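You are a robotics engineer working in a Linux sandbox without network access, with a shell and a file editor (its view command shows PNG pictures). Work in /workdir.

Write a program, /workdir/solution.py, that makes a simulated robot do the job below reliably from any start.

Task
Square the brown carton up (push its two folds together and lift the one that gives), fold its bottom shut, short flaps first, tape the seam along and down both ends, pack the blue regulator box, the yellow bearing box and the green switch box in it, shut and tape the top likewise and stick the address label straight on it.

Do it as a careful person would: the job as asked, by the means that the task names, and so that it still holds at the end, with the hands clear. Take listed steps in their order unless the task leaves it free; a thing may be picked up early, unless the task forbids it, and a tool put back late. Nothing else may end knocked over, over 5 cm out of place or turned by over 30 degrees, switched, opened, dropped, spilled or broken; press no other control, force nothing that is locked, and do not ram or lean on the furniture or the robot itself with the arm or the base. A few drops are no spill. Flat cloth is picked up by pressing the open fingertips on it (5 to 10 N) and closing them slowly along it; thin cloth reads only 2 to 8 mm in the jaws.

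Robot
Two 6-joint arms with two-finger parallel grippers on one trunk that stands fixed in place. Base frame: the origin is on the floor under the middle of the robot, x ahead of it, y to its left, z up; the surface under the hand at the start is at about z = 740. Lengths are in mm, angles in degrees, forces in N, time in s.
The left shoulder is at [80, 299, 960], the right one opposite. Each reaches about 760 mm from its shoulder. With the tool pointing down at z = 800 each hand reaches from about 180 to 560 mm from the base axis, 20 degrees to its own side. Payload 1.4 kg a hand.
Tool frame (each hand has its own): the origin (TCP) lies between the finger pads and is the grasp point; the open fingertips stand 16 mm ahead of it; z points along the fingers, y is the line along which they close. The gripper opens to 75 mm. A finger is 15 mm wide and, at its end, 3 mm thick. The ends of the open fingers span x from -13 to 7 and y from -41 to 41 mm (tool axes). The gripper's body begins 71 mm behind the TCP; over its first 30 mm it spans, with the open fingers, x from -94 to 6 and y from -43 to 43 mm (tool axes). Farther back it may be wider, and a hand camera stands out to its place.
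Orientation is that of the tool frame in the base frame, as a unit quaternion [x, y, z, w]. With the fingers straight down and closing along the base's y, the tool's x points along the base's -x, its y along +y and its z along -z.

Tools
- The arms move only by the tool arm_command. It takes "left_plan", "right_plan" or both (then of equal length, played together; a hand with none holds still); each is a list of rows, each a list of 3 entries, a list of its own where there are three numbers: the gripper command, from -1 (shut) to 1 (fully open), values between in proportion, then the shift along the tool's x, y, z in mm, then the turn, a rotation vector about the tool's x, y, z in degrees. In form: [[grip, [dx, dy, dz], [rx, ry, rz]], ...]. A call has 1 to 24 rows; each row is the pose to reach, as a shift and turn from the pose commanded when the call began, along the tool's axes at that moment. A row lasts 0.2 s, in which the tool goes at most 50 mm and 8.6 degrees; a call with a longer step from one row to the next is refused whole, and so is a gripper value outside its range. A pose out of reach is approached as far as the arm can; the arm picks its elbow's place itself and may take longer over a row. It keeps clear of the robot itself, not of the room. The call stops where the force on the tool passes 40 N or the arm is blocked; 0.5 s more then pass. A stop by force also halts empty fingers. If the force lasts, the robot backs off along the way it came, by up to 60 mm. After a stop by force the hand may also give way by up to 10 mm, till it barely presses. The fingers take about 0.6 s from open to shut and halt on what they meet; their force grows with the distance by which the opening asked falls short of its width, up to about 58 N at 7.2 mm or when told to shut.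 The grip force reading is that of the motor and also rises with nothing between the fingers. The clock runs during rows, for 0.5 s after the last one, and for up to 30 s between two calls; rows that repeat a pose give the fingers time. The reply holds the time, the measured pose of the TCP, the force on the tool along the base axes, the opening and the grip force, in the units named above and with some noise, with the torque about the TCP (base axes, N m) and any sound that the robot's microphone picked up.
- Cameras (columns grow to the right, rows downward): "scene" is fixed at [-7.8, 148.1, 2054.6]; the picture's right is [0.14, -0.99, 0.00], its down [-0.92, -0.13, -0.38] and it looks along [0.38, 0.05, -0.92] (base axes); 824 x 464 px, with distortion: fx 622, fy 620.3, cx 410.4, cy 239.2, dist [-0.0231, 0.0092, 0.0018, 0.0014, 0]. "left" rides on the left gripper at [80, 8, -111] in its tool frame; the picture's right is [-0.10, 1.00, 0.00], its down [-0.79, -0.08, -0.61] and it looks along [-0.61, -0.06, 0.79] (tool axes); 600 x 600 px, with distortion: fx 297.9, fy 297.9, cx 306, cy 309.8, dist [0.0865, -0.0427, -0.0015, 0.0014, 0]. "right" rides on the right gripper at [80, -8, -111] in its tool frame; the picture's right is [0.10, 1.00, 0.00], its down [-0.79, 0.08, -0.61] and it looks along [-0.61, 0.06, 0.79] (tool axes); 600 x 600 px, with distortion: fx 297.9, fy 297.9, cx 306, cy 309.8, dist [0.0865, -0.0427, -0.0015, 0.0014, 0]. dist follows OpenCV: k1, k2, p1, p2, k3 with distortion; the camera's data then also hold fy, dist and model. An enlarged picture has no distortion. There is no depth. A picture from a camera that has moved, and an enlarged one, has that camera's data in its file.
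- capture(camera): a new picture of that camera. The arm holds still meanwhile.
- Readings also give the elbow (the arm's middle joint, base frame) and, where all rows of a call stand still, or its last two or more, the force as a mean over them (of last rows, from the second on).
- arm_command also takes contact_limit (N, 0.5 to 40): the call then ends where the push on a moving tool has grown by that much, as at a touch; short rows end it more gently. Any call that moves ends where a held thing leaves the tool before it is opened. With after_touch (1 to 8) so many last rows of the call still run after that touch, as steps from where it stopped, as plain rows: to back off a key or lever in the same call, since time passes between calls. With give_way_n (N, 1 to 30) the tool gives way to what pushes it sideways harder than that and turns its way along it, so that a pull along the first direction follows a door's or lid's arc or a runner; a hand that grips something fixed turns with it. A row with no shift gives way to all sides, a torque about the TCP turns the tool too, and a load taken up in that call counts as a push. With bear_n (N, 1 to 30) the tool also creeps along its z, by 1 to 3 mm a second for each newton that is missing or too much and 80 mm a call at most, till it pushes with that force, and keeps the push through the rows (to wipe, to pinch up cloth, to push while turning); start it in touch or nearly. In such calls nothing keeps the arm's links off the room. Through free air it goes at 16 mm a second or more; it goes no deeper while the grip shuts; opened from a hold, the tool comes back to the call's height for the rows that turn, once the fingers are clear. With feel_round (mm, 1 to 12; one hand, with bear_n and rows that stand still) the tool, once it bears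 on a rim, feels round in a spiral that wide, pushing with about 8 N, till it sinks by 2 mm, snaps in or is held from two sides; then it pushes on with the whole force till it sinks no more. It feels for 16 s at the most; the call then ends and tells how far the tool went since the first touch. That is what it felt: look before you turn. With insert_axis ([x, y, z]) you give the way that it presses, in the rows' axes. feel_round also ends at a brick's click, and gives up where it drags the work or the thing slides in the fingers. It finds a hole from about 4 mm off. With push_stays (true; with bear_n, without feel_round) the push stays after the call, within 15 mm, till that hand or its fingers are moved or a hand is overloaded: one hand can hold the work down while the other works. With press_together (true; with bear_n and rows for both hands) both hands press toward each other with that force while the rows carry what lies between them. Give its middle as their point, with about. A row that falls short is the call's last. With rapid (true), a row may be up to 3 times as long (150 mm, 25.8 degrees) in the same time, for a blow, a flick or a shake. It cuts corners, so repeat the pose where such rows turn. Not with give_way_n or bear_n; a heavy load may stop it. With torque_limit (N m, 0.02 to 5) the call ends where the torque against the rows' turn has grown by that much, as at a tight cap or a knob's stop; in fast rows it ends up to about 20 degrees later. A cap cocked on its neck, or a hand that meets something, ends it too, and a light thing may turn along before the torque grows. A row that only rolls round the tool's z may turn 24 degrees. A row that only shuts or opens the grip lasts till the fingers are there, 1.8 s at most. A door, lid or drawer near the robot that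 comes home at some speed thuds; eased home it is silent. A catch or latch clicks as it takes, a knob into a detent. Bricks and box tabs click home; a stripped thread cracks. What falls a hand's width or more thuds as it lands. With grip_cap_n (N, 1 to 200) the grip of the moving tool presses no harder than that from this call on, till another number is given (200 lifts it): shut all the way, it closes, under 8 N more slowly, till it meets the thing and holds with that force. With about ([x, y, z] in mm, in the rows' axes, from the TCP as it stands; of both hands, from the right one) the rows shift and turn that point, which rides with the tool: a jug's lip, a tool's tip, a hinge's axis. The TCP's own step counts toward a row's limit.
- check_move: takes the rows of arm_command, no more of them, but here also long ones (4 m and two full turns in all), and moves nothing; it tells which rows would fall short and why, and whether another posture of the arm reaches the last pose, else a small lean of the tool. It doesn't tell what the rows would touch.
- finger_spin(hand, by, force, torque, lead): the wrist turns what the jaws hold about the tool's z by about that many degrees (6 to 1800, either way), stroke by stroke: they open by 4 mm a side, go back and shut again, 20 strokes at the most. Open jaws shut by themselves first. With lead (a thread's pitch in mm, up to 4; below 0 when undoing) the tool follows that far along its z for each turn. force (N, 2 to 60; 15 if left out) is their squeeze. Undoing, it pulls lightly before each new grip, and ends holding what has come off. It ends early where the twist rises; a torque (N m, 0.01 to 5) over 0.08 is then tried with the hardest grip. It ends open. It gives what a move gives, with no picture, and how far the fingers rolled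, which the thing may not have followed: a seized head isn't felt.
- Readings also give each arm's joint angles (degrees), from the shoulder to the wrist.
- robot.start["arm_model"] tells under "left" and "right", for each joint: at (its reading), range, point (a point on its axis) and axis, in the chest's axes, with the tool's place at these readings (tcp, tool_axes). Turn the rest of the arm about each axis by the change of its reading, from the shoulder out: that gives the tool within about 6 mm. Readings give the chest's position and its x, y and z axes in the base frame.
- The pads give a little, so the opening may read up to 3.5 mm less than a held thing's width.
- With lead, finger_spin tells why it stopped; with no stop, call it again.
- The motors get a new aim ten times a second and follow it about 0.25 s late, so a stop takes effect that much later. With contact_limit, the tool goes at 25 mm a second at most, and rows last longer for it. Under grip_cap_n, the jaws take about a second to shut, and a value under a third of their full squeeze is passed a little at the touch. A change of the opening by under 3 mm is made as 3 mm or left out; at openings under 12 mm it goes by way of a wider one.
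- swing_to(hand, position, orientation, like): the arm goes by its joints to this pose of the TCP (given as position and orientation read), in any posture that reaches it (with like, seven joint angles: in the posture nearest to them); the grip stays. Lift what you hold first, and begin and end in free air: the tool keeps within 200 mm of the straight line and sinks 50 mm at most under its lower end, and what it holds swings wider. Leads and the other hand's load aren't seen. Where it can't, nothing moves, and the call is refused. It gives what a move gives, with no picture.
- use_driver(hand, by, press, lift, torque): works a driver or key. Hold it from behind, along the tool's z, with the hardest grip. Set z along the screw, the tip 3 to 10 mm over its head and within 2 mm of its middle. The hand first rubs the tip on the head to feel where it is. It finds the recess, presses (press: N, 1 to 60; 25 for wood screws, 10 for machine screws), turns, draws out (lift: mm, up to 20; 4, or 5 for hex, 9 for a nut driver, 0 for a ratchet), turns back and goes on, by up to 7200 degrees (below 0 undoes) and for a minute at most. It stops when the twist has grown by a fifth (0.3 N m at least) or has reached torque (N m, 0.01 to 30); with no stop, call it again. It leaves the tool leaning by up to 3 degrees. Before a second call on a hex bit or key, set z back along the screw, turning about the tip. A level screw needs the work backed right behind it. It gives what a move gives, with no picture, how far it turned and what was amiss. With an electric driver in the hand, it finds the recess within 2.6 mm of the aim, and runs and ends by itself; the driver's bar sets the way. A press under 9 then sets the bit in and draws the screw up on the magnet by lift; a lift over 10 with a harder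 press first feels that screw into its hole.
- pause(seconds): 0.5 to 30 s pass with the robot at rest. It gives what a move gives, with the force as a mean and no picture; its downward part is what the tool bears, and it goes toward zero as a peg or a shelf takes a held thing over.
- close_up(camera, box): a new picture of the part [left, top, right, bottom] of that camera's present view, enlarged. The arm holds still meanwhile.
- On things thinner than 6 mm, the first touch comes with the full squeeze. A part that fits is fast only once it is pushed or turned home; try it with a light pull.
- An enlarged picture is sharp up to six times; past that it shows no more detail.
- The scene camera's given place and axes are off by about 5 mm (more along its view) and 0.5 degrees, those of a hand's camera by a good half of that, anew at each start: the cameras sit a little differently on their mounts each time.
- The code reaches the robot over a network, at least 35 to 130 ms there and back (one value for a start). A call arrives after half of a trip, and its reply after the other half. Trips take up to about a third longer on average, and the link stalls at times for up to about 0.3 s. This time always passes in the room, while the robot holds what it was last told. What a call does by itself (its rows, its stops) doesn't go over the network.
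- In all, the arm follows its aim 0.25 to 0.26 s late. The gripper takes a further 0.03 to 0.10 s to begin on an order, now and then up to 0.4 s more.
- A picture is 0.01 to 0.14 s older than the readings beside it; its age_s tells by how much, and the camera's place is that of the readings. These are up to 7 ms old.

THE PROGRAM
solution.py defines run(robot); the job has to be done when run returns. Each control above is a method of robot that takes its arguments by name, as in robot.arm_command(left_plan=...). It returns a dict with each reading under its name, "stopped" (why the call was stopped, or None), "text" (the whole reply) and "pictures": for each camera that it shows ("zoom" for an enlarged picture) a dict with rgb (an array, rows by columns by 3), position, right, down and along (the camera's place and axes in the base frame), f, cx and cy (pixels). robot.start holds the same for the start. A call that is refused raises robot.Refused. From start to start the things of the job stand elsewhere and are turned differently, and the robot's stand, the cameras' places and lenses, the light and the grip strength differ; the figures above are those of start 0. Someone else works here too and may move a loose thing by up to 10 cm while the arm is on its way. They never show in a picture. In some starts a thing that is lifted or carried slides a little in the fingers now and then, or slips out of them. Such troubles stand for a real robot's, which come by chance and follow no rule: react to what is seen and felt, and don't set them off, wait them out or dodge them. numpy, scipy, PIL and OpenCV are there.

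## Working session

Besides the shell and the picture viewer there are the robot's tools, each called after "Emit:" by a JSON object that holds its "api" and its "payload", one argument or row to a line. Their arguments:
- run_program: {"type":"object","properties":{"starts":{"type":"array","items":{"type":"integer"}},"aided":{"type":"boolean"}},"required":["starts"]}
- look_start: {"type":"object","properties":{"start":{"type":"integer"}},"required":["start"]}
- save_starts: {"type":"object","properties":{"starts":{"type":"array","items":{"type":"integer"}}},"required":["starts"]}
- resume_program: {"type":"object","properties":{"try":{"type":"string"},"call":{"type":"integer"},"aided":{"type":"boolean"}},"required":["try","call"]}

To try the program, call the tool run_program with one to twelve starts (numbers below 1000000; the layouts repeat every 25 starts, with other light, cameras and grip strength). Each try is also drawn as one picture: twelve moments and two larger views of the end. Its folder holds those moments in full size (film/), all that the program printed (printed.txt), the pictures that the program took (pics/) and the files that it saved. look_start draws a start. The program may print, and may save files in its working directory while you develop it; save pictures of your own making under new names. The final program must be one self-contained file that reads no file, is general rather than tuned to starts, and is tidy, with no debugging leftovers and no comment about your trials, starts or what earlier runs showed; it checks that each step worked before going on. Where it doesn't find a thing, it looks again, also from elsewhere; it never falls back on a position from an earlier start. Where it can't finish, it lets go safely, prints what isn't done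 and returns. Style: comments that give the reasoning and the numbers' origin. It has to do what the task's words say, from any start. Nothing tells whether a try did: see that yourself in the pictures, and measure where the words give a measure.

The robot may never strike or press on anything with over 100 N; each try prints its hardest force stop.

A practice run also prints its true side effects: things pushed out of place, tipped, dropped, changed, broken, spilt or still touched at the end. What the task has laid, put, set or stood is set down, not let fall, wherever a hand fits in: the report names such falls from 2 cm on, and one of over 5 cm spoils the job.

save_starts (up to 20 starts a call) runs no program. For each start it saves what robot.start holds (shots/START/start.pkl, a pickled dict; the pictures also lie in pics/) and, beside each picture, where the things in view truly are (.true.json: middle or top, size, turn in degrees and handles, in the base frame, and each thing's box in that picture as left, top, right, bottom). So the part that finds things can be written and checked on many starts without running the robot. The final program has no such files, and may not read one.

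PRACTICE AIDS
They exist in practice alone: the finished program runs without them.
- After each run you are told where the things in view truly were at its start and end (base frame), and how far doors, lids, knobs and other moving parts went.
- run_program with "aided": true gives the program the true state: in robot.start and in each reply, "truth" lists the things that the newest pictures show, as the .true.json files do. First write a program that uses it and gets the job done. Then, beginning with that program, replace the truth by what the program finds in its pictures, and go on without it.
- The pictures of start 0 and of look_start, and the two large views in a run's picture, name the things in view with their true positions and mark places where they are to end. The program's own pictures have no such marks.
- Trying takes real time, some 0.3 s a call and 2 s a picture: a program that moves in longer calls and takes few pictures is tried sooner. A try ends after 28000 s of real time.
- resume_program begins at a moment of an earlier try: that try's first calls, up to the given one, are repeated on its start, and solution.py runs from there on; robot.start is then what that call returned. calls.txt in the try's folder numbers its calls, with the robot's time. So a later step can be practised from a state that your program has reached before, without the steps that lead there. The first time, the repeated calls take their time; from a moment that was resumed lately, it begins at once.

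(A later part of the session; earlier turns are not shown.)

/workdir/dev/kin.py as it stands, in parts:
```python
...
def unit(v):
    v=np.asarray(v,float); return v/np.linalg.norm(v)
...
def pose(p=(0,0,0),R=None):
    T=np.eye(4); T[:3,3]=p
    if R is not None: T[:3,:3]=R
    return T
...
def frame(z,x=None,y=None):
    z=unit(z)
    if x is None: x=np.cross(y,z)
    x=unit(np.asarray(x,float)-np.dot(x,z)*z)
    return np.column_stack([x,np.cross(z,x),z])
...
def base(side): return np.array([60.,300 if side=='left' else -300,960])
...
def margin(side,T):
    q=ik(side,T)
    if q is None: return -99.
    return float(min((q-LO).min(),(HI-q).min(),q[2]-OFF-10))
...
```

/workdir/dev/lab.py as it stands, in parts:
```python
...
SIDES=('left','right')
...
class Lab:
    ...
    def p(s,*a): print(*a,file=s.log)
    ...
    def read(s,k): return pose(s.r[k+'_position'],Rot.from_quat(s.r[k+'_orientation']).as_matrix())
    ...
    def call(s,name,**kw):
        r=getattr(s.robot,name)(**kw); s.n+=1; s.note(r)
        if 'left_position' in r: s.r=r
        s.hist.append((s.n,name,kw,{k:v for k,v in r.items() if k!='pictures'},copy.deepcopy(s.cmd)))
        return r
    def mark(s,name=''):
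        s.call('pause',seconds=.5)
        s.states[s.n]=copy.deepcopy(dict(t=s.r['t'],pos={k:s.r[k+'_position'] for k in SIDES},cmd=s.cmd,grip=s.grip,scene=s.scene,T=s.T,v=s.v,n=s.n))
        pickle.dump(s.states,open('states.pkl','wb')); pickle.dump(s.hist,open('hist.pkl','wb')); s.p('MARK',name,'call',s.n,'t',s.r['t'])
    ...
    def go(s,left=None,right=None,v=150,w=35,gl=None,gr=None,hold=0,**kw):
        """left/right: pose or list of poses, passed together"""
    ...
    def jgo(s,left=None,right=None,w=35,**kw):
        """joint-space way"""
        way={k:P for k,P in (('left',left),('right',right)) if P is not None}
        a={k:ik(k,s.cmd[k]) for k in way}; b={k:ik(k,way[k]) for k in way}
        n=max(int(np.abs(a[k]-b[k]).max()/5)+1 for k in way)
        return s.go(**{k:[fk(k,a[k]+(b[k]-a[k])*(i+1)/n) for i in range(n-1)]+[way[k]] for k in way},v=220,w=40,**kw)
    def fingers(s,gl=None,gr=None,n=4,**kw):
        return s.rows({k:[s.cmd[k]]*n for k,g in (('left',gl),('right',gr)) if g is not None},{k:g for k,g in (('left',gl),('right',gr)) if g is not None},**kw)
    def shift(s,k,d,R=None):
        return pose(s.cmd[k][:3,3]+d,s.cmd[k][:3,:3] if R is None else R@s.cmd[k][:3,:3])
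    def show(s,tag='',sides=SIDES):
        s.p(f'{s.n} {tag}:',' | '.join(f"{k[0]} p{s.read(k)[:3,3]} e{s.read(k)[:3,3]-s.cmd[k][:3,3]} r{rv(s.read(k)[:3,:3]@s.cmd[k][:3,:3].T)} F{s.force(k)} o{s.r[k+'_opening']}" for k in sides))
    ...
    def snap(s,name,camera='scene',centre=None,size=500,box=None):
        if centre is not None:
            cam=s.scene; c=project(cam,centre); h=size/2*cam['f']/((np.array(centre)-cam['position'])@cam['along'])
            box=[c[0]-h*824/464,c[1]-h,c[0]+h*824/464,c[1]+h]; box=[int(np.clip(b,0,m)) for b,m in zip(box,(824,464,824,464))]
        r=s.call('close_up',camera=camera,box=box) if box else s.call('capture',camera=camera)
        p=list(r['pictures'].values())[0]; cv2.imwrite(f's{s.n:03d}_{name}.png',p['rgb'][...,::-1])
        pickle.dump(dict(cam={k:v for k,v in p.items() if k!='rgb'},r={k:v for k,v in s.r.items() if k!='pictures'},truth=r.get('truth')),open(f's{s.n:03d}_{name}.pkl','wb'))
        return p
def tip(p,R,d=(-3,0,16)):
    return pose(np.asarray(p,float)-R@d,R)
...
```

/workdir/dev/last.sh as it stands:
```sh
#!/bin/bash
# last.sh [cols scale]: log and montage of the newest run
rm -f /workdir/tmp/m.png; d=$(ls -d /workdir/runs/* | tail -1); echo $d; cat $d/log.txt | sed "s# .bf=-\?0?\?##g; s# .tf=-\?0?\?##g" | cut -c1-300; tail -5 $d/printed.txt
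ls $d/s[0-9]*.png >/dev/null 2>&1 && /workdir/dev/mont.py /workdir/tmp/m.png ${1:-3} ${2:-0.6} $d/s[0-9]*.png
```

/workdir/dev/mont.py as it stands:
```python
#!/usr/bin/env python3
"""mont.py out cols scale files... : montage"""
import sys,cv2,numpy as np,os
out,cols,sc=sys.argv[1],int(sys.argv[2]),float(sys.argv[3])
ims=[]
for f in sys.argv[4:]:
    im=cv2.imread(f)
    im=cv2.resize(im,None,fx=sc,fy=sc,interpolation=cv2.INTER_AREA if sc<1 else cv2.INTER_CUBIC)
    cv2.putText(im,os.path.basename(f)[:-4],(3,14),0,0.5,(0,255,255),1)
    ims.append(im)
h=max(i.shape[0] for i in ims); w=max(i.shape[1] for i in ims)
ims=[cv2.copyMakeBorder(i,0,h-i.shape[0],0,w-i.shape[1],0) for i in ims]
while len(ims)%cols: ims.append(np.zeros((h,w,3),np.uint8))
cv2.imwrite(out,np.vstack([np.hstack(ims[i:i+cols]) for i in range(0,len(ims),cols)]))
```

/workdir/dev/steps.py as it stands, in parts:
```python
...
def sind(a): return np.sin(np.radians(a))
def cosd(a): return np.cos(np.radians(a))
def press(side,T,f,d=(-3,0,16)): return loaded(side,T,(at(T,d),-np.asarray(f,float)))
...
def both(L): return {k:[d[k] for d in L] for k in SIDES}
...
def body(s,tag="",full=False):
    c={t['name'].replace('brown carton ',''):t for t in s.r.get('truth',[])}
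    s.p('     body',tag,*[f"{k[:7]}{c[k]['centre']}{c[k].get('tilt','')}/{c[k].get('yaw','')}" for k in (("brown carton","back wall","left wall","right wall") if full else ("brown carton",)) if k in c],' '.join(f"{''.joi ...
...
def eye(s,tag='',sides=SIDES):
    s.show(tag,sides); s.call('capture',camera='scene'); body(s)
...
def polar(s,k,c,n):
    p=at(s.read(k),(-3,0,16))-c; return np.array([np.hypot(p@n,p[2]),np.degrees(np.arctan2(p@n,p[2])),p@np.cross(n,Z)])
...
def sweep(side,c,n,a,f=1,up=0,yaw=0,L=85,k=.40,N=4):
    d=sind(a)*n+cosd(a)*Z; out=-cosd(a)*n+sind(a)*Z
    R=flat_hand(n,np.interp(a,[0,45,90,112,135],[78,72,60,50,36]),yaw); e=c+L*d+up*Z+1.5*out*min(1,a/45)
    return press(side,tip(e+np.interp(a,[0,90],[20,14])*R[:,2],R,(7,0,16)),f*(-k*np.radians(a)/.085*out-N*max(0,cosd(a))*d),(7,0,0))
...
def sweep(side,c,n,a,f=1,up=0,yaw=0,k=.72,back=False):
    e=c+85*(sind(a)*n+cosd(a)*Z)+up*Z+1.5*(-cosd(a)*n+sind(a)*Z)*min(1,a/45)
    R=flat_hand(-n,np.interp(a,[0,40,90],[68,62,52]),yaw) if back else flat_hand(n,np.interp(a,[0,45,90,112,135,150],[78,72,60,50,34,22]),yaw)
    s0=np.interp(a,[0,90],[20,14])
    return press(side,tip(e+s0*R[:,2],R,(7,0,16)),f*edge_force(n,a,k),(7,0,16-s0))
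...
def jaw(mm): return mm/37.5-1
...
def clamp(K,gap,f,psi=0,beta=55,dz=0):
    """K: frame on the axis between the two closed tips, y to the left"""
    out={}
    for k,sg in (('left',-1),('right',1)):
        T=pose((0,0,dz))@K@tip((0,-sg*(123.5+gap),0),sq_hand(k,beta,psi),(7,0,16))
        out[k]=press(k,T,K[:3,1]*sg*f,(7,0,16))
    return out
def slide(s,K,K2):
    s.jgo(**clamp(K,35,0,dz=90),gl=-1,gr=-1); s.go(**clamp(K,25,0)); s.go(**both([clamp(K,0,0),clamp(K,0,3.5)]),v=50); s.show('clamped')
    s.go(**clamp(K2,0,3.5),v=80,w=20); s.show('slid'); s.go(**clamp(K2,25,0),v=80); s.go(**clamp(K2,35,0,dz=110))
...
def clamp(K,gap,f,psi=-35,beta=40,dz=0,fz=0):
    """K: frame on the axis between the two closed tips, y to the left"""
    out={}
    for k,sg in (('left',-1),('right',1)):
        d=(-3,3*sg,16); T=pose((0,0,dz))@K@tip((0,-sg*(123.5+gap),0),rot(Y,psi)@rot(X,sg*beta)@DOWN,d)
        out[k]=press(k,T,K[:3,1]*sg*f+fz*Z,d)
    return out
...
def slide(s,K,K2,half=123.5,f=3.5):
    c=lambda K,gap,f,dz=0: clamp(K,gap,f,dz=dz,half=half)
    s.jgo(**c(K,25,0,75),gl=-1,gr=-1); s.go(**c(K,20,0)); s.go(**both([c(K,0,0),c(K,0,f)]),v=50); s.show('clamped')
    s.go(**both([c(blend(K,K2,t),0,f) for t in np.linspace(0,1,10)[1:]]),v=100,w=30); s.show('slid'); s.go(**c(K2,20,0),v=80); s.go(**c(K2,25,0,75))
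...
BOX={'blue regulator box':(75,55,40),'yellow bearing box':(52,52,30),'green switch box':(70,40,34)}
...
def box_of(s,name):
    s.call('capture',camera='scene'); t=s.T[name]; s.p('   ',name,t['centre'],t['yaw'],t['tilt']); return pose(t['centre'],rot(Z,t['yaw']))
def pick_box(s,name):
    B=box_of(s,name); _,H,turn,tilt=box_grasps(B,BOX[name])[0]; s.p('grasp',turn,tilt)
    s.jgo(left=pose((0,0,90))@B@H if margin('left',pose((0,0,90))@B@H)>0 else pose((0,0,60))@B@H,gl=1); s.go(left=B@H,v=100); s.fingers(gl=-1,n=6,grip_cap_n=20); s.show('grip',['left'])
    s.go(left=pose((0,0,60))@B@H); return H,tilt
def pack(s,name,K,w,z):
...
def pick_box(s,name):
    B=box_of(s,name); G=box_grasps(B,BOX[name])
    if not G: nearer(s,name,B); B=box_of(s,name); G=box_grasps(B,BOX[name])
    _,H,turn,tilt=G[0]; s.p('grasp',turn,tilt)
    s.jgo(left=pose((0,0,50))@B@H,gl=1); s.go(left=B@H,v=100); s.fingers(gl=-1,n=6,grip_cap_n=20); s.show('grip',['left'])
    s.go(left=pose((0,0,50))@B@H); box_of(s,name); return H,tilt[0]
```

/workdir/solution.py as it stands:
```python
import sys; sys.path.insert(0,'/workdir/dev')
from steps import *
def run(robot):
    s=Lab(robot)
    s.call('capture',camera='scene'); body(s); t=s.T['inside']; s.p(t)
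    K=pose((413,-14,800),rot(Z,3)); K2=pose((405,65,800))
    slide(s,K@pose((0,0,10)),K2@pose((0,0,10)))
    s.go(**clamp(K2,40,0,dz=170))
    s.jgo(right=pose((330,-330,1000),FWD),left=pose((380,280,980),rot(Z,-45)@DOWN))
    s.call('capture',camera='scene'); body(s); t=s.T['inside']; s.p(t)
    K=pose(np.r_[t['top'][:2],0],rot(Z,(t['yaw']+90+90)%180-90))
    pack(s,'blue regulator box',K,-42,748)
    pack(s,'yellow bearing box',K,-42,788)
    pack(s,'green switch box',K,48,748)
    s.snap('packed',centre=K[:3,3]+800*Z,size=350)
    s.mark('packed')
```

Emit:
{"api": "resume_program", "payload": {
  "try": "056_start0",
  "call": 322,
  "aided": true
}}

```text
start 0: the program crashed; ended at 571 s after 50 calls; force stops 0; side effects: none; picture: runs/059_start0/film.png
truly, at the start (base frame, mm): blue regulator box middle [582.0, 418.0, 760.0], turned 102.0 degrees; brown carton inside top [410.0, 175.0, 828.0], turned -90.0 degrees; yellow bearing box middle [358.0, 490.0, 755.0], turned -133.0 degrees; green switch box middle [677.0, 339.0, 757.0], turned 87.0 degrees; address label middle [690.0, -60.0, 815.0], turned -90.0 degrees; brown carton back bottom flap middle [361.0, 5.0, 752.0], turned to 0.0 degrees (shut 90.0, open 0.0); brown carton back wall middle [455.0, 5.0, 752.0], turned to 178.0 degrees (shut 90.0, open 0.0); brown carton left bottom flap middle [365.0, 210.0, 749.0], turned to 0.0 degrees (shut 90.0, open 0.0); brown carton front bottom flap middle [361.0, 175.0, 742.0], turned to 0.0 degrees (shut 90.0, open 0.0); brown carton left wall middle [455.0, 210.0, 749.0], turned to 2.0 degrees (shut 90.0, open 0.0); brown carton back top flap middle [549.0, 5.0, 752.0], turned to 0.0 degrees (shut 90.0, open 0.0); red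 tape gun middle [499.0, -246.0, 769.0], turned 10.0 degrees; brown carton left top flap middle [545.0, 210.0, 749.0], turned to 0.0 degrees (shut 90.0, open 0.0); brown carton front top flap middle [549.0, 175.0, 742.0], turned to 0.0 degrees (shut 90.0, open 0.0)
truly, at the end (base frame, mm): brown carton middle [301.0, 61.0, 792.0], turned 89.0 degrees; blue regulator box middle [361.0, 57.0, 766.0], turned 91.0 degrees; brown carton inside top [388.0, 59.0, 748.0], turned 89.0 degrees; yellow bearing box middle [366.0, 53.0, 801.0], turned 180.0 degrees; green switch box middle [677.0, 339.0, 757.0], turned 87.0 degrees; address label middle [690.0, -60.0, 815.0], turned -90.0 degrees; brown carton right top flap middle [390.0, 180.0, 883.0], turned to 1.3 degrees (shut 90.0, open 0.0); brown carton right wall middle [391.0, 181.0, 793.0], turned to 89.7 degrees (shut 90.0, open 0.0); brown carton right bottom flap middle [390.0, 138.0, 746.0], turned to 89.8 degrees (shut 90.0, open 0.0); leaflet middle [834.0, 250.0, 873.0], turned -90.0 degrees; brown carton back top flap middle [474.0, 57.0, 887.0], turned to 1.0 degrees (shut 90.0, open 0.0); brown carton back wall middle [475.0, 57.0, 793.0], turned to 90.3 degrees (shut 90.0, open 0.0); brown carton left top flap middle [385.0, -62.0, 883.0], turned to 1.4 degrees (shut 90.0, open 0.0); red tape gun middle [428.0, -461.0, 769.0], turned -92.0 degrees; brown carton back bottom flap middle [432.0, 58.0, 742.0], turned to 89.8 degrees (shut 90.0, open 0.0); brown carton left wall middle [385.0, -63.0, 793.0], turned to 89.7 degrees (shut 90.0, open 0.0)
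truly, parts that move: brown carton back bottom flap turns from 90 (shut) to 0 (open) degrees: 0 at the start, 0 to 89.9 on the way, 89.8 at the end; brown carton back wall turns from 90 (shut) to 0 (open) degrees: 178 at the start, 90.3 to 178 on the way, 90.3 at the end; brown carton left bottom flap turns from 90 (shut) to 0 (open) degrees: 0 at the start, 0 to 89.9 on the way, 89.8 at the end; brown carton front bottom flap turns from 90 (shut) to 0 (open) degrees: 0 at the start, 0 to 90.1 on the way, 90.1 at the end; brown carton left wall turns from 90 (shut) to 0 (open) degrees: 2 at the start, 2 to 89.7 on the way, 89.7 at the end; brown carton back top flap turns from 90 (shut) to 0 (open) degrees: 0 at the start, 0 to 1 on the way, 1 at the end; brown carton left top flap turns from 90 (shut) to 0 (open) degrees: 0 at the start, 0 to 1.5 on the way, 1.4 at the end; brown carton front top flap turns from 90 (shut) to 0 (open) degrees: 0 at the start, -1.5 to 0.3 on the way, -1.4 at the end
Traceback (most recent call last):
  File "solution.py", line 14, in run
    pack(s,'green switch box',K,48,748)
    ~~~~^^^^^^^^^^^^^^^^^^^^^^^^^^^^^^^
  File "/workdir/dev/steps.py", line 396, in pack
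    H,tilt=pick_box(s,name); size=BOX[name]
           ~~~~~~~~^^^^^^^^
  File "/workdir/dev/steps.py", line 423, in pick_box
    _,H,turn,tilt=G[0]; s.p('grasp',turn,tilt)
                  ~^^^
IndexError: list index out of range
```

```bash
cd /workdir; dev/last.sh 4 0.6
```

```text
/workdir/runs/059_start0
resumed from /workdir/runs/056_start0/states.pkl 322
     body  brown c[327.0, -19.0, 792.0]90/93.0 fbf=90 lbf=90 rbf=90 btf=1 ltf=2 rtf=1 bw=90 lw=90 rw=90
{'name': 'brown carton inside', 'top': [413.0, -14.0, 748.0], 'size': [228.0, 158.0], 'yaw': 93.0}
326 clamped: l p[395.6 114.3 822.6] e[-3.2 11.9 -6.3] r[2.6 1.2 1.4] F[-2.9  5.   0.5] o0.0 | r p[ 409.9 -143.   824.1] e[  1.7 -10.7  -1.7] r[-2.1 -0.1 -1.6] F[ 0.9 -2.2  1.2] o0.0
327 slid: l p[399.1 190.6 821. ] e[ 5.6  6.7 -3.9] r[ 1.8 -0.5  1.4] F[-1.5  0.4 -1.5] o0.0 | r p[395.8 -64.6 824.6] e[ -0.9 -13.8  -5.4] r[-1.9  0.5 -1. ] F[-4.  -4.8  1. ] o0.0
     body  brown c[323.0, 60.0, 792.0]90/90.0 bbf=90 fbf=90 rbf=90 btf=1 ltf=1 rtf=1 bw=90 rw=90
{'name': 'brown carton inside', 'top': [410.0, 59.0, 748.0], 'size': [228.0, 158.0], 'yaw': 90.0}
    blue regulator box [582.0, 418.0, 760.0] 102.0 0
grasp 180 (0, 5, 0)
336 grip: l p[584.1 416.  771.5] e[ 2.1 -2.   3.5] r[-0.1 -0.1  0.3] F[ 0.4 -0.2  0.9] o57.0
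    blue regulator box [574.0, 417.0, 786.0] 102.0 3
    blue regulator box [366.0, 56.0, 960.0] 90.0 6
342 over: l p[367.7  57.4 973.1] e[-0.3 -1.6 -1.9] r[-0.2  0.3  0.2] F[-6.2  7.  -6. ] o57.0
344 down: l p[368.8  56.7 781.6] e[ 0.8 -2.3  5.6] r[-0.4 -0.1  0.2] F[ 0.9 -0.9  3. ] o57.0
    blue regulator box [366.0, 56.0, 769.0] 90.0 5
    blue regulator box [361.0, 57.0, 766.0] 91.0 3
    yellow bearing box [358.0, 490.0, 755.0] -133.0 0
grasp 90 (0, 0, 0)
353 grip: l p[359.  490.3 762.2] e[1.  0.3 2.2] r[ 0.3 -0.2 -0.1] F[-0.7 -0.7  1.2] o52.1
    yellow bearing box [355.0, 489.0, 795.0] -133.0 1
    yellow bearing box [365.0, 53.0, 966.0] -180.0 1
359 over: l p[366.6  59.6 974.6] e[-1.4  0.6 -0.4] r[-0.   0.2  0.3] F[-7.5  6.4 -4.4] o52.1
361 down: l p[368.8  58.5 810.1] e[ 0.8 -0.5  2.1] r[-0.2  0.   0.3] F[-3.5  3.5  1.3] o52.1
    yellow bearing box [366.0, 52.0, 802.0] 180.0 1
    yellow bearing box [366.0, 53.0, 801.0] 180.0 3
    green switch box [677.0, 339.0, 757.0] 87.0 0
369 on: l p[667.4 335.8 783.5] e[16.3 -1.6 24.9] r[ 0.4 -4.2 -0.3] F[-1.2 -0.5  2.7] o23.9
370 dragged: l p[531.6 327.6 753.1] e[-2.  -2.3 -7.1] r[-0.   0.8 -0.4] F[ 4.3  0.  -2.5] o23.9
    green switch box [677.0, 339.0, 757.0] 87.0 0
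           ~~~~~~~~^^^^^^^^
  File "/workdir/dev/steps.py", line 423, in pick_box
    _,H,turn,tilt=G[0]; s.p('grasp',turn,tilt)
                  ~^^^
IndexError: list index out of range
```

View /workdir/tmp/m.png

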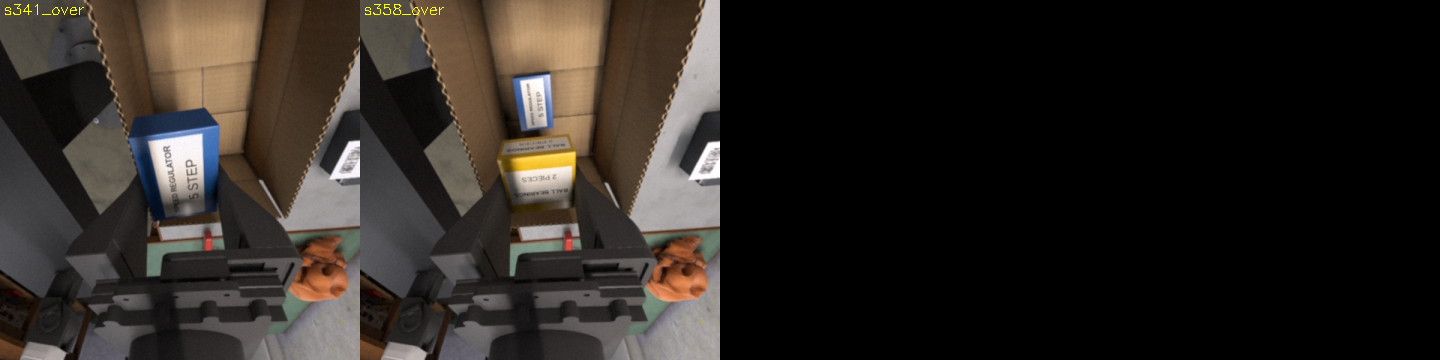

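```bash
cd /workdir
cat >> dev/steps.py <<'E'
def nearer(s,name,B):
    size=BOX[name]; out=unit(np.r_[B[:2,3]-[60,300],0]); n=B[:3,1]*np.sign(B[:3,1]@out)
    edge=B[:3,3]+size[2]/2*Z+out*size[1]/2/(n@out)
    R=frame(sind(50)*out-cosd(50)*Z,-out); T=tip(edge+8*out,R,(7,0,2)); mv=pose(-115*out)
    s.jgo(left=pose(-15*out+45*Z)@T,gl=jaw(25)); s.go(left=[pose(10*Z)@T,T,press('left',T,-2*Z,(7,0,2))],v=50); s.show('on',['left'])
    s.go(left=press('left',mv@T,-2*Z-2*out,(7,0,2)),v=60); s.show('dragged',['left']); s.go(left=[pose(8*out+10*Z)@mv@T,pose((0,0,60))@mv@T])
def topwalls(s,end='top'):
    s.call('capture',camera='scene'); body(s); t=s.T['inside']; z=t['top'][2]+(94 if end=='top' else 6)
    S=pose(np.r_[t['top'][:2],z],rot(Z,(t['yaw']+180)%180-90)); x,y=S[:3,0],S[:3,1]; c=S[:3,3]
    return S,dict(left=(c+121.5*y-5*Z,-y),right=(c-121.5*y-5*Z,y),near=(c-86.5*x-1.5*Z,x),far=(c+86.5*x-1.5*Z,-x))
def fold_short(s,W,peak=140,w=0):
    def sp(a,f=1,up=0): return {k:sweep(k,W[k][0]+w*X,W[k][1],a,f,up,(20 if k=='left' else -20)*np.interp(a,[30,90],[1,.3])) for k in SIDES}
    s.jgo(**sp(0,0,40),gl=-1,gr=-1); s.go(**both([sp(0,0,-5),sp(0)]),v=30)
    for aa in ((10,20,30,45),(60,75,90),(105,120),(135,peak)):
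        s.go(**both([sp(a) for a in aa]),v=50); eye(s,f'{aa[-1]}'); s.p('      ',*[polar(s,k,*W[k]) for k in SIDES])
    s.go(**both([sp(a,0,3) for a in np.linspace(peak,80,4)]+[sp(60,0,60)]),v=100); eye(s,'rest')
E
grep -n "sweep\|hold_shut\|take_gun" runs/04[5-7]_start0/solution.py | cut -c1-260; cat runs/050_start0/solution.py; cat runs/047_start0/solution.py
```

```text
runs/045_start0/solution.py:6:    hold_shut(s,S); take_gun(s,grasp(1,-34,-5,10)); S=top(s)
runs/046_start0/solution.py:6:    hold_shut(s,S); take_gun(s,grasp(1,-34,-5,8)); S=top(s)
runs/047_start0/solution.py:5:    hold_shut(s,S); take_gun(s,grasp(1,-34,-5,8)); S=top(s)
import sys; sys.path.insert(0,'/workdir/dev')
from steps import *
def run(robot):
    s=Lab(robot); S=top(s)
    stroke(s,S); drop_gun(s); s.mark('stroke1')
    S=top(s); D=pose((0,0,-22)); c=np.array([415,-10,S[2,3]])
    slide(s,S@D,pose(c,rot(Z,-55))@D); S=top(s); s.p(S)
    slide(s,S@pose(R=rot(Z,90))@D,pose(c,rot(Z,-55))@D,88); S=top(s); s.p(S); s.mark('turned')
    s.go(right=pose((400,-300,1000),FWD))
    s.jgo(left=holder(S,80,50),gl=jaw(60)); s.go(left=[holder(S,80,0),holder(S,80,0,16)],v=60)
    take_gun(s,grasp(1,-34,-5,10)); S=top(s); s.jgo(right=gun_at(s,S,-175,20,-12)); fix_H(s); s.mark('ready')
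    stroke(s,S); drop_gun(s); S=top(s); s.mark('stroke2')
    slide(s,S@D,pose(c,rot(Z,0))@D); S=top(s); s.p(S); s.mark('taped'); ends(s,S)
import sys; sys.path.insert(0,'/workdir/dev')
from steps import *
def run(robot):
    s=Lab(robot); S=top(s); D=pose((0,0,-50))
    hold_shut(s,S); take_gun(s,grasp(1,-34,-5,8)); S=top(s)
    def step(tag,L,v=40,pic=False):
        s.go(right=[gun_at(s,S,*a) for a in L],v=v); s.show(tag,['right']); s.p('      roller',roller(s,S))
        if pic: s.snap(tag,centre=at(S,(0,40,-20)),size=360); body(s)
    s.jgo(right=gun_at(s,S,-175,20,-15)); d=gun_true(s); s.v['H']=pose(-(s.read('right')@inv(s.v['H']))[:3,:3].T@d)@s.v['H']; gun_true(s)
    s.mark('ready')
    step('near',[(-160,-65,-15)],80)
    step('touch',[(-135,-65,-15),(-134,-65,-15,(-2,0))],30)
    step('up',[(-134,-10,-15,(-2,0))],40)
    step('over',[(-133,4,-10,(-1,1)),(-123,11,-5,(0,3)),(-105,11,0,(0,5)),(-30,11,5,(0,5))],40)
    s.go(left=[holder(S,80,0,0),holder(S,100,50,0)],v=50)
    s.jgo(left=pose((250,500,1000),rot(Z,40)@FWD)); S=top(s)
    step('end',[(20,11,25,(0,5)),(90,11,48,(0,5))],50)
    s.mark('end')
    step('edge',[(120,11,52,(0,4)),(137,6,52,(0,1))],30)
    step('down',[(137,-10,52,(1,0)),(135,-35,52,(2,0))],30)
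    step('down',[(135,-65,52,(2,0))],30,True)
    s.mark('down')
    for lam in (45,38,30,22): step('cut',[(135,-65,lam,(2,0))],30)
    step('off',[(190,-55,20),(190,60,20),(-100,80,0)],100,True)
    S=top(s); drop_gun(s); ends(s,S); s.mark('taped')
```

```bash
cd /workdir; cat runs/046_start0/solution.py | head -8; cat runs/043_start0/solution.py | head -20; cat runs/039_start0/solution.py; cat runs/038_start0/solution.py; grep -v "^   !!" runs/038_start0/log.txt | cut -c1-200 | head -50
```

```text
import sys; sys.path.insert(0,'/workdir/dev')
from steps import *
def run(robot):
    s=Lab(robot); S=top(s); D=pose((0,0,-50))
    slide(s,S@D,pose((425,-50,S[2,3]),rot(Z,17))@D); s.go(right=pose((400,-300,1000),FWD)); S=top(s); s.p(S); s.mark('slid')
    hold_shut(s,S); take_gun(s,grasp(1,-34,-5,8)); S=top(s)
    def step(tag,L,v=40,pic=False):
        s.go(right=[gun_at(s,S,*a) for a in L],v=v); s.show(tag,['right']); s.p('      roller',roller(s,S))
import sys; sys.path.insert(0,'/workdir/dev')
from steps import *
def run(robot):
    s=Lab(robot); S=top(s)
    s.jgo(left=pose((300,480,1000),FWD))
    s.go(right=[gun_at(s,S,190,-25,20),gun_at(s,S,190,60,20),gun_at(s,S,-100,80,0)]); s.snap('top',centre=at(S,(0,0,-20)),size=300)
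    drop_gun(s); ends(s,S); s.mark('looked')
import sys; sys.path.insert(0,'/workdir/dev')
from steps import *
def run(robot):
    s=Lab(robot); S=top(s); s.p(S)
    s.jgo(left=holder(S,70,90),gl=1); s.go(left=holder(S,70,50),v=60); eye(s,'on',['left'])
    for h,f,o in ((35,6,60),(20,12,45),(8,17,34),(0,21,30)):
        s.go(left=holder(S,70,h,f),gl=jaw(o),v=60); eye(s,f'h{h}',['left'])
    s.snap('shut',centre=S[:3,3],size=450)
    S2=pose((430,40,S[2,3]),rot(Z,22))
    s.go(left=holder(S2,70,0,21,fx=6),v=60); eye(s,'moved',['left']); S=top(s); s.p(S)
    s.go(left=holder(S,70,0,22),v=60); S=top(s); s.p(S)
    take_gun(s)
    T=gun_at(s,S,-175,20,-15); s.p(ik('right',T)); s.jgo(right=T); s.p(roller(s,S))
    s.snap('ready',centre=S[:3,3],size=550); s.mark('ready')
import sys; sys.path.insert(0,'/workdir/dev')
from steps import *
def run(robot):
    s=Lab(robot); S=s.v['S']; k='left'
    s.go(right=[s.shift('right',(0,-60,40)),pose((400,-260,1000),FWD)],left=s.shift('left',(0,60,40)))
    for name,back in (('front',False),('back',True)):
        W=walls(s)
        N=lambda a,f=1,up=0: sweep(k,*W[name],a,f,up,-20,1.15,back)
        s.go(left=[N(0,0,45),N(0,0,15)]); s.go(left=[N(0,0,-5),N(0)],v=40); eye(s,'on',(k,))
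        for aa in ((5,10,15,20),(30,40),(50,60,70,80,90)):
            s.go(left=[N(a) for a in aa],v=50); eye(s,f'{aa[-1]}',(k,))
        s.snap(name,centre=S[:3,3],size=450)
        s.go(left=[N(a,0,10) for a in (80,60,40)]+[N(30,0,50)])
    s.go(left=pose((330,260,1020),FWD)); s.snap('free',centre=S[:3,3],size=450); body(s)
    s.mark('long')
resumed from /workdir/runs/036_start0/states.pkl 113
     body  brown c[331.0, 28.0, 876.0]90/-79.0 bbf=-1 fbf=-1 lbf=89 rbf=86 btf=2 ftf=-0 ltf=-0 bw=92 lw=88 rw=88
117 on: l p[ 335.2   29.2 1011.5] e[ 20.6 -27.1  69.3] r[-15.6  -9.3   2.7] F[ 0.3  1.8 11.5] o0.0
     body  brown c[330.0, 28.0, 876.0]90/-79.0 bbf=-1 fbf=-1 lbf=89 rbf=86 btf=2 ftf=-0 ltf=-0 bw=92 lw=88 rw=88
119 20: l p[ 359.6   34.3 1009.7] e[ 15.8 -20.   57.6] r[-11.3  -8.6   2.1] F[-2.8  1.7  9.7] o0.0
     body  brown c[333.0, 28.0, 876.0]90/-79.0 bbf=-1 fbf=12 lbf=89 rbf=86 btf=3 ftf=-1 ltf=-0 bw=92 lw=88 rw=88
121 40: l p[ 385.1   37.8 1002. ] e[ 16.9 -18.   54.8] r[-9.5 -8.7  1.9] F[-3.4  1.4  7.5] o0.0
     body  brown c[337.0, 27.0, 876.0]90/-79.0 bbf=-1 fbf=27 lbf=89 rbf=86 btf=6 ftf=-3 ltf=-0 bw=92 lw=88 rw=88
123 90: l p[408.4  51.7 926.4] e[ 25.4 -17.9  46.9] r[-5.9 -9.1  1.5] F[-3.7  3.8  8.3] o0.0
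     body  brown c[315.0, 30.0, 876.0]90/-78.0 bbf=-1 fbf=90 lbf=90 rbf=90 btf=4 ftf=2 ltf=-0 bw=92 lw=88 rw=88
     body  brown c[315.0, 29.0, 876.0]90/-78.0 bbf=-1 fbf=47 lbf=89 rbf=86 btf=2 ftf=2 ltf=-0 bw=92 lw=88 rw=88
129 on: l p[ 492.5   57.2 1019.3] e[ 0.2 -3.  -0. ] r[-0.9 -0.7  0.3] F[-1.6 -0.4  0.3] o0.0
     body  brown c[316.0, 29.0, 876.0]90/-78.0 bbf=-1 fbf=47 lbf=89 rbf=86 btf=2 ftf=1 ltf=-0 bw=92 lw=88 rw=88
131 20: l p[ 474.3   53.1 1020.8] e[0. 0. 0.] r[0. 0. 0.] F[-0.9  0.5 -0.1] o0.0
     body  brown c[304.0, 26.0, 876.0]90/-78.0 bbf=0 fbf=47 lbf=89 rbf=86 btf=-1 ftf=2 ltf=-0 bw=92 lw=88 rw=88
133 40: l p[ 449.    52.6 1012.5] e[ 35.9 -13.   66.7] r[ -8.  -12.3   2.4] F[ 5.6 -0.1 10.6] o0.0
     body  brown c[301.0, 25.0, 876.0]90/-78.0 bbf=13 fbf=47 lbf=89 rbf=86 btf=-3 ftf=4 ltf=-0 bw=92 lw=88 rw=88
135 90: l p[405.4  46.5 938.4] e[ 31.6 -18.7  51.9] r[ -6.6 -10.4   1.7] F[ 2.4 -0.1 11.2] o0.0
     body  brown c[291.0, 23.0, 875.0]90/-79.0 bbf=86 fbf=67 lbf=90 rbf=90 btf=-1 ftf=9 ltf=-0 bw=90 lw=90 rw=90
     body  brown c[289.0, 22.0, 876.0]90/-79.0 bbf=43 fbf=47 lbf=89 rbf=87 ltf=-0 rtf=-0 bw=90 lw=90 rw=90
MARK long call 141 t 246.0
```

```bash
cd /workdir; cat >> dev/steps.py <<'E'
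def fold_long(s,end='top',yaw=-30):
    k='left'
    for name,back in (('near',False),('far',True)):
        S,W=topwalls(s,end)
        N=lambda a,f=1,up=0: sweep(k,*W[name],a,f,up,-20 if back else yaw,1.15,back)
        s.jgo(left=N(0,0,45),gl=-1); s.go(left=[N(0,0,15)]); s.go(left=[N(0,0,-5),N(0)],v=40); eye(s,'on',(k,))
        for aa in ((5,10,15,20,30,40),(50,60,70,80,90)):
            s.go(left=[N(a) for a in aa],v=50); eye(s,f'{aa[-1]}',(k,))
        s.snap(name,centre=S[:3,3],size=450)
        s.go(left=[N(a,0,10) for a in (80,60,40)]+[N(30,0,50)])
E
cat > solution.py <<'E'
import sys; sys.path.insert(0,'/workdir/dev')
from steps import *
def run(robot):
    s=Lab(robot)
    K=pose((413,-14,800),rot(Z,3)); K2=pose((415,60,800))
    slide(s,K@pose((0,0,10)),K2@pose((0,0,10)))
    s.go(**clamp(K2,40,0,dz=170))
    s.jgo(right=pose((330,-330,1000),FWD),left=pose((380,280,980),rot(Z,-45)@DOWN))
    for name,w,z in (('blue regulator box',-30,747),('yellow bearing box',-30,786),('green switch box',36,745)):
        S,W=topwalls(s); pack(s,name,pose(np.r_[S[:2,3],0],S[:3,:3]),w,z)
    s.snap('packed',centre=S[:3,3],size=350)
    s.mark('packed')
    S,W=topwalls(s); fold_short(s,W,140,20); s.snap('short',centre=S[:3,3],size=350); s.mark('short')
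    s.go(right=[s.shift('right',(0,-60,40)),pose((400,-260,1000),FWD)],left=s.shift('left',(0,60,40)))
    fold_long(s); s.go(left=pose((330,260,1020),FWD)); s.snap('free',centre=S[:3,3],size=450); body(s); s.mark('long')
E
```

```text
(no output)
```

Emit:
{"api": "resume_program", "payload": {
  "try": "056_start0",
  "call": 322,
  "aided": true
}}

```text
start 0: the program crashed; ended at 588 s after 57 calls; force stops 0; side effects: switch box is still touched; picture: runs/060_start0/film.png
truly, at the start (base frame, mm): blue regulator box middle [582.0, 418.0, 760.0], turned 102.0 degrees; brown carton inside top [410.0, 175.0, 828.0], turned -90.0 degrees; yellow bearing box middle [358.0, 490.0, 755.0], turned -133.0 degrees; green switch box middle [677.0, 339.0, 757.0], turned 87.0 degrees; address label middle [690.0, -60.0, 815.0], turned -90.0 degrees; brown carton back bottom flap middle [361.0, 5.0, 752.0], turned to 0.0 degrees (shut 90.0, open 0.0); brown carton back wall middle [455.0, 5.0, 752.0], turned to 178.0 degrees (shut 90.0, open 0.0); brown carton left bottom flap middle [365.0, 210.0, 749.0], turned to 0.0 degrees (shut 90.0, open 0.0); brown carton front bottom flap middle [361.0, 175.0, 742.0], turned to 0.0 degrees (shut 90.0, open 0.0); brown carton left wall middle [455.0, 210.0, 749.0], turned to 2.0 degrees (shut 90.0, open 0.0); brown carton back top flap middle [549.0, 5.0, 752.0], turned to 0.0 degrees (shut 90.0, open 0.0); red tape gun middle [499.0, -246.0, 769.0], turned 10.0 degrees; brown carton left top flap middle [545.0, 210.0, 749.0], turned to 0.0 degrees (shut 90.0, open 0.0); brown carton front top flap middle [549.0, 175.0, 742.0], turned to 0.0 degrees (shut 90.0, open 0.0)
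truly, at the end (base frame, mm): brown carton middle [314.0, 56.0, 792.0], turned 87.0 degrees; blue regulator box middle [373.0, 50.0, 766.0], turned 89.0 degrees; brown carton inside top [401.0, 52.0, 748.0], turned 87.0 degrees; yellow bearing box middle [369.0, 47.0, 801.0], turned 177.0 degrees; address label middle [690.0, -60.0, 815.0], turned -90.0 degrees; brown carton right top flap middle [406.0, 173.0, 883.0], turned to 1.3 degrees (shut 90.0, open 0.0); brown carton right wall middle [407.0, 174.0, 793.0], turned to 89.7 degrees (shut 90.0, open 0.0); brown carton front top flap middle [312.0, 56.0, 886.0], turned to -1.5 degrees (shut 90.0, open 0.0); brown carton back top flap middle [486.0, 48.0, 887.0], turned to 1.0 degrees (shut 90.0, open 0.0); brown carton right bottom flap middle [405.0, 131.0, 746.0], turned to 89.8 degrees (shut 90.0, open 0.0); brown carton left top flap middle [395.0, -68.0, 883.0], turned to 1.4 degrees (shut 90.0, open 0.0); red tape gun middle [428.0, -461.0, 769.0], turned -92.0 degrees; brown carton back wall middle [487.0, 48.0, 793.0], turned to 90.3 degrees (shut 90.0, open 0.0); brown carton front bottom flap middle [357.0, 54.0, 742.0], turned to 90.1 degrees (shut 90.0, open 0.0); brown carton back bottom flap middle [444.0, 50.0, 742.0], turned to 89.8 degrees (shut 90.0, open 0.0); brown carton left wall middle [395.0, -69.0, 793.0], turned to 89.7 degrees (shut 90.0, open 0.0)
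truly, parts that move: brown carton back bottom flap turns from 90 (shut) to 0 (open) degrees: 0 at the start, 0 to 89.9 on the way, 89.8 at the end; brown carton back wall turns from 90 (shut) to 0 (open) degrees: 178 at the start, 90.3 to 178 on the way, 90.3 at the end; brown carton left bottom flap turns from 90 (shut) to 0 (open) degrees: 0 at the start, 0 to 89.9 on the way, 89.8 at the end; brown carton front bottom flap turns from 90 (shut) to 0 (open) degrees: 0 at the start, 0 to 90.1 on the way, 90.1 at the end; brown carton left wall turns from 90 (shut) to 0 (open) degrees: 2 at the start, 2 to 89.7 on the way, 89.7 at the end; brown carton back top flap turns from 90 (shut) to 0 (open) degrees: 0 at the start, 0 to 1 on the way, 1 at the end; brown carton left top flap turns from 90 (shut) to 0 (open) degrees: 0 at the start, 0 to 1.5 on the way, 1.4 at the end; brown carton front top flap turns from 90 (shut) to 0 (open) degrees: 0 at the start, -1.5 to 0.3 on the way, -1.5 at the end
Traceback (most recent call last):
  File "solution.py", line 10, in run
    S,W=topwalls(s); pack(s,name,pose(np.r_[S[:2,3],0],S[:3,:3]),w,z)
                     ~~~~^^^^^^^^^^^^^^^^^^^^^^^^^^^^^^^^^^^^^^^^^^^^
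  File "/workdir/dev/steps.py", line 401, in pack
    s.jgo(left=pose((380,280,980),rot(Z,-45)@DOWN)); s.jgo(left=up); s.snap('over','left'); box_of(s,name); s.show('over',['left'])
                                                     ~~~~~^^^^^^^^^
  File "/workdir/dev/lab.py", line 91, in jgo
    n=max(int(np.abs(a[k]-b[k]).max()/5)+1 for k in way)
  File "/workdir/dev/lab.py", line 91, in <genexpr>
    n=max(int(np.abs(a[k]-b[k]).max()/5)+1 for k in way)
                     ~~~~^~~~~
TypeError: unsupported operand type(s) for -: 'float' and 'NoneType'
```

```bash
cd /workdir; dev/last.sh 4 0.5 | sed 's/ .bf=[0-9?-]*//g' | cut -c1-190 | tail -70
```

```text
/workdir/runs/060_start0
resumed from /workdir/runs/056_start0/states.pkl 322
325 clamped: l p[396.6 114.8 822.6] e[-2.2 12.4 -6.3] r[2.6 0.9 1.3] F[-3.4  5.4  0.5] o0.0 | r p[ 410.7 -142.7  824.5] e[  2.5 -10.4  -1.3] r[-1.9 -0.2 -1.6] F[ 0.4 -1.4  1.6] o0.0
326 slid: l p[408.9 184.7 821.6] e[ 5.3  6.1 -3.5] r[ 1.8 -0.5  1.5] F[ 3.5  1.1 -1.6] o0.0 | r p[405.4 -70.2 825.1] e[ -1.  -14.4  -4.5] r[-1.9  0.2 -1.2] F[-3.9 -4.9  0.7] o0.0
     body  brown c[332.0, 55.0, 792.0]90/89.0 btf=1 ltf=1 rtf=1 bw=90 rw=90
    blue regulator box [582.0, 418.0, 760.0] 102.0 0
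grasp 180 (0, 5, 0)
335 grip: l p[584.1 416.  771.3] e[ 2.1 -2.   3.3] r[-0.1  0.  -0.1] F[ 0.8 -0.2  1. ] o57.0
    blue regulator box [576.0, 418.0, 792.0] 102.0 2
   margin left -1 [388.   54.5 975. ] [ 41.5  40.3  51.2  88.5  90.  -49.5]
    blue regulator box [384.0, 52.0, 959.0] 89.0 5
341 over: l p[387.   55.1 972.3] e[-1.   0.6 -2.7] r[-0.4 -0.1  0.2] F[-5.7  5.2 -5. ] o56.7
343 down: l p[388.4  51.8 781.4] e[ 0.4 -2.7  6.4] r[-0.5 -0.3  0.2] F[ 0.8 -1.1  2.9] o56.7
    blue regulator box [386.0, 51.0, 768.0] 89.0 5
   margin left -1 [388.   54.5 975. ] [ 41.5  40.3  51.2  88.5  90.  -49.5]
    blue regulator box [380.0, 51.0, 766.0] 90.0 3
     body  brown c[321.0, 56.0, 792.0]90/88.0 btf=1 ftf=-1 ltf=1 rtf=1 bw=90 rw=90
    yellow bearing box [358.0, 490.0, 755.0] -133.0 0
grasp 90 (0, 0, 0)
353 grip: l p[359.8 490.5 763.5] e[1.8 0.5 3.5] r[ 0.2 -0.4  0.1] F[-0.1 -0.4  1.7] o52.4
    yellow bearing box [354.0, 490.0, 793.0] -133.0 1
    yellow bearing box [374.0, 48.0, 964.0] 179.0 1
359 over: l p[375.7  53.4 974.4] e[-1.3 -0.6 -0.6] r[-0.3  0.2  0.4] F[-6.   6.5 -4.7] o52.1
361 down: l p[377.3  52.5 810.9] e[ 0.3 -1.5  4.9] r[-0.4 -0.2  0.4] F[ 1.  -1.   2.4] o52.1
    yellow bearing box [375.0, 48.0, 801.0] 178.0 2
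    yellow bearing box [369.0, 47.0, 801.0] 177.0 3
     body  brown c[314.0, 56.0, 792.0]90/87.0 btf=1 ftf=-2 ltf=1 rtf=1 bw=90 rw=90
    green switch box [677.0, 339.0, 757.0] 87.0 0
370 on: l p[703.3 338.6 775.5] e[ 6.9 -1.6 12.9] r[ 0.1 -1.8 -0.2] F[ 0.8 -0.5  0.6] o23.9
371 dragged: l p[590.7 332.6 774.2] e[21.   0.4 18. ] r[ 0.5 -4.9 -0.1] F[ 5.4 -0.1  0.3] o23.9
    green switch box [564.0, 334.0, 757.0] 87.0 0
grasp 180 (0, 0, 0)
376 grip: l p[565.  334.1 762.1] e[1.  0.1 2.1] r[-0.  -0.2  0.2] F[-1.8  0.3  0.9] o40.0
    green switch box [558.0, 334.0, 793.0] 87.0 1
    n=max(int(np.abs(a[k]-b[k]).max()/5)+1 for k in way)
  File "/workdir/dev/lab.py", line 91, in <genexpr>
    n=max(int(np.abs(a[k]-b[k]).max()/5)+1 for k in way)
                     ~~~~^~~~~
TypeError: unsupported operand type(s) for -: 'float' and 'NoneType'
```

View /workdir/tmp/m.png

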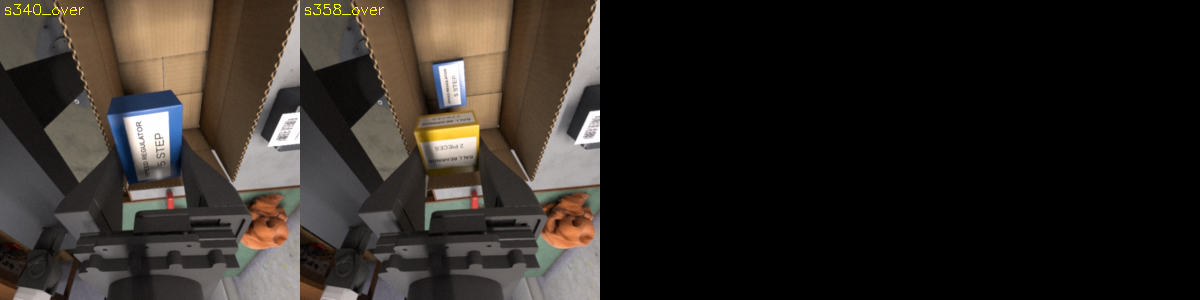

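```bash
cd /workdir
cat >> dev/steps.py <<'E'
def leaned(T,side='left'):
    out=unit(np.r_[T[:2,3]-base(side)[:2],0])
    for a in range(0,40,3):
        U=pose(T[:3,3],rot(np.cross(out,Z),a)@T[:3,:3])
        if margin(side,U)>4: return U
def pack(s,name,w,z,crook):
    H,tilt=pick_box(s,name); size=BOX[name]
    if tilt:
        T=pose((400,360,740+size[2]/2+H[2,3]+1),DOWN@rot(Y,tilt)); s.jgo(left=pose((0,0,60))@T); s.go(left=T,v=80); s.fingers(gl=1); s.go(left=pose((0,0,70))@T)
        H,tilt=pick_box(s,name)
    s.jgo(left=pose((380,340,980),rot(Z,-45)@DOWN)); S,W=topwalls(s); K=pose(np.r_[S[:2,3],0],S[:3,:3])
    T=K@pose((w,0,z+size[2]/2+H[2,3]+crook*.3),rot(Y,crook)@frame(-Z,Y)); up=leaned(pose(np.r_[T[:2,3],972],T[:3,:3]))
    s.jgo(left=up); box_of(s,name); s.show('over',['left'])
    s.go(left=[leaned(pose(np.r_[T[:2,3],880],T[:3,:3])),pose((0,0,15))@T],v=120); s.go(left=T,v=40); s.show('down',['left'])
    s.fingers(gl=jaw(s.r['left_opening']+7)); s.go(left=[T@pose((0,0,-35)),leaned(pose(np.r_[T[:2,3],880],T[:3,:3])),up],v=120); s.snap('in','left'); box_of(s,name); body(s)
    s.jgo(left=pose((380,340,980),rot(Z,-45)@DOWN),gl=1)
E
python3 - <<'E'
import re
t=open('/workdir/solution.py').read()
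t=t.replace("K2=pose((415,60,800))","K2=pose((392,105,800))").replace("(('blue regulator box',-30,747),('yellow bearing box',-30,786),('green switch box',36,745))","(('blue regulator box',-32,747,8),('yellow bearing box',-35,786,8),('green switch box',35,745,0))").replace("name,w,z in","name,w,z,c in").replace("S,W=topwalls(s); pack(s,name,pose(np.r_[S[:2,3],0],S[:3,:3]),w,z)","pack(s,name,w,z,c)").replace("s.snap('packed',centre=S[:3,3]","s.snap('packed',centre=(392,105,800)").replace("(380,280,980)","(380,340,980)")
open('/workdir/solution.py','w').write(t)
E
```

```text
(no output)
```

Emit:
{"api": "resume_program", "payload": {
  "try": "056_start0",
  "call": 322,
  "aided": true
}}

```text
start 0: the program ran to its end; ended at 669 s after 108 calls; force stops 0; side effects: none; picture: runs/061_start0/film.png
truly, at the start (base frame, mm): blue regulator box middle [582.0, 418.0, 760.0], turned 102.0 degrees; brown carton inside top [410.0, 175.0, 828.0], turned -90.0 degrees; yellow bearing box middle [358.0, 490.0, 755.0], turned -133.0 degrees; green switch box middle [677.0, 339.0, 757.0], turned 87.0 degrees; address label middle [690.0, -60.0, 815.0], turned -90.0 degrees; brown carton back bottom flap middle [361.0, 5.0, 752.0], turned to 0.0 degrees (shut 90.0, open 0.0); brown carton back wall middle [455.0, 5.0, 752.0], turned to 178.0 degrees (shut 90.0, open 0.0); brown carton left bottom flap middle [365.0, 210.0, 749.0], turned to 0.0 degrees (shut 90.0, open 0.0); brown carton front bottom flap middle [361.0, 175.0, 742.0], turned to 0.0 degrees (shut 90.0, open 0.0); brown carton left wall middle [455.0, 210.0, 749.0], turned to 2.0 degrees (shut 90.0, open 0.0); brown carton back top flap middle [549.0, 5.0, 752.0], turned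 to 0.0 degrees (shut 90.0, open 0.0); red tape gun middle [499.0, -246.0, 769.0], turned 10.0 degrees; brown carton left top flap middle [545.0, 210.0, 749.0], turned to 0.0 degrees (shut 90.0, open 0.0); brown carton front top flap middle [549.0, 175.0, 742.0], turned to 0.0 degrees (shut 90.0, open 0.0)
truly, at the end (base frame, mm): brown carton middle [378.0, 98.0, 792.0], turned 73.0 degrees; blue regulator box middle [424.0, 82.0, 765.0], turned 72.0 degrees; brown carton inside top [460.0, 72.0, 748.0], turned 73.0 degrees; yellow bearing box middle [423.0, 78.0, 801.0], turned 163.0 degrees; green switch box middle [488.0, 58.0, 762.0], turned 73.0 degrees; address label middle [690.0, -60.0, 815.0], turned -90.0 degrees; brown carton front top flap middle [381.0, 97.0, 886.0], turned to 4.4 degrees (shut 90.0, open 0.0); brown carton right top flap middle [484.0, 148.0, 846.0], turned to 80.4 degrees (shut 90.0, open 0.0); brown carton right wall middle [497.0, 189.0, 792.0], turned to 89.7 degrees (shut 90.0, open 0.0); brown carton left wall middle [424.0, -44.0, 792.0], turned to 89.7 degrees (shut 90.0, open 0.0); brown carton left top flap middle [437.0, -3.0, 845.0], turned to 81.6 degrees (shut 90.0, open 0.0); red tape gun middle [428.0, -461.0, 769.0], turned -92.0 degrees; brown carton back top flap middle [543.0, 47.0, 886.0], turned to 0.7 degrees (shut 90.0, open 0.0); brown carton right bottom flap middle [484.0, 147.0, 745.0], turned to 89.7 degrees (shut 90.0, open 0.0); brown carton front bottom flap middle [419.0, 85.0, 742.0], turned to 90.0 degrees (shut 90.0, open 0.0); brown carton left bottom flap middle [437.0, -3.0, 745.0], turned to 89.7 degrees (shut 90.0, open 0.0)
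truly, parts that move: brown carton back bottom flap turns from 90 (shut) to 0 (open) degrees: 0 at the start, 0 to 90 on the way, 90 at the end; brown carton back wall turns from 90 (shut) to 0 (open) degrees: 178 at the start, 90.3 to 178 on the way, 90.3 at the end; brown carton left bottom flap turns from 90 (shut) to 0 (open) degrees: 0 at the start, 0 to 89.9 on the way, 89.7 at the end; brown carton front bottom flap turns from 90 (shut) to 0 (open) degrees: 0 at the start, 0 to 90.1 on the way, 90 at the end; brown carton left wall turns from 90 (shut) to 0 (open) degrees: 2 at the start, 2 to 89.7 on the way, 89.7 at the end; brown carton back top flap turns from 90 (shut) to 0 (open) degrees: 0 at the start, -0.5 to 1.7 on the way, 0.7 at the end; brown carton left top flap turns from 90 (shut) to 0 (open) degrees: 0 at the start, 0 to 152.4 on the way, 81.6 at the end; brown carton front top flap turns from 90 (shut) to 0 (open) degrees: 0 at the start, -2.4 to 18.2 on the way, 4.4 at the end
```

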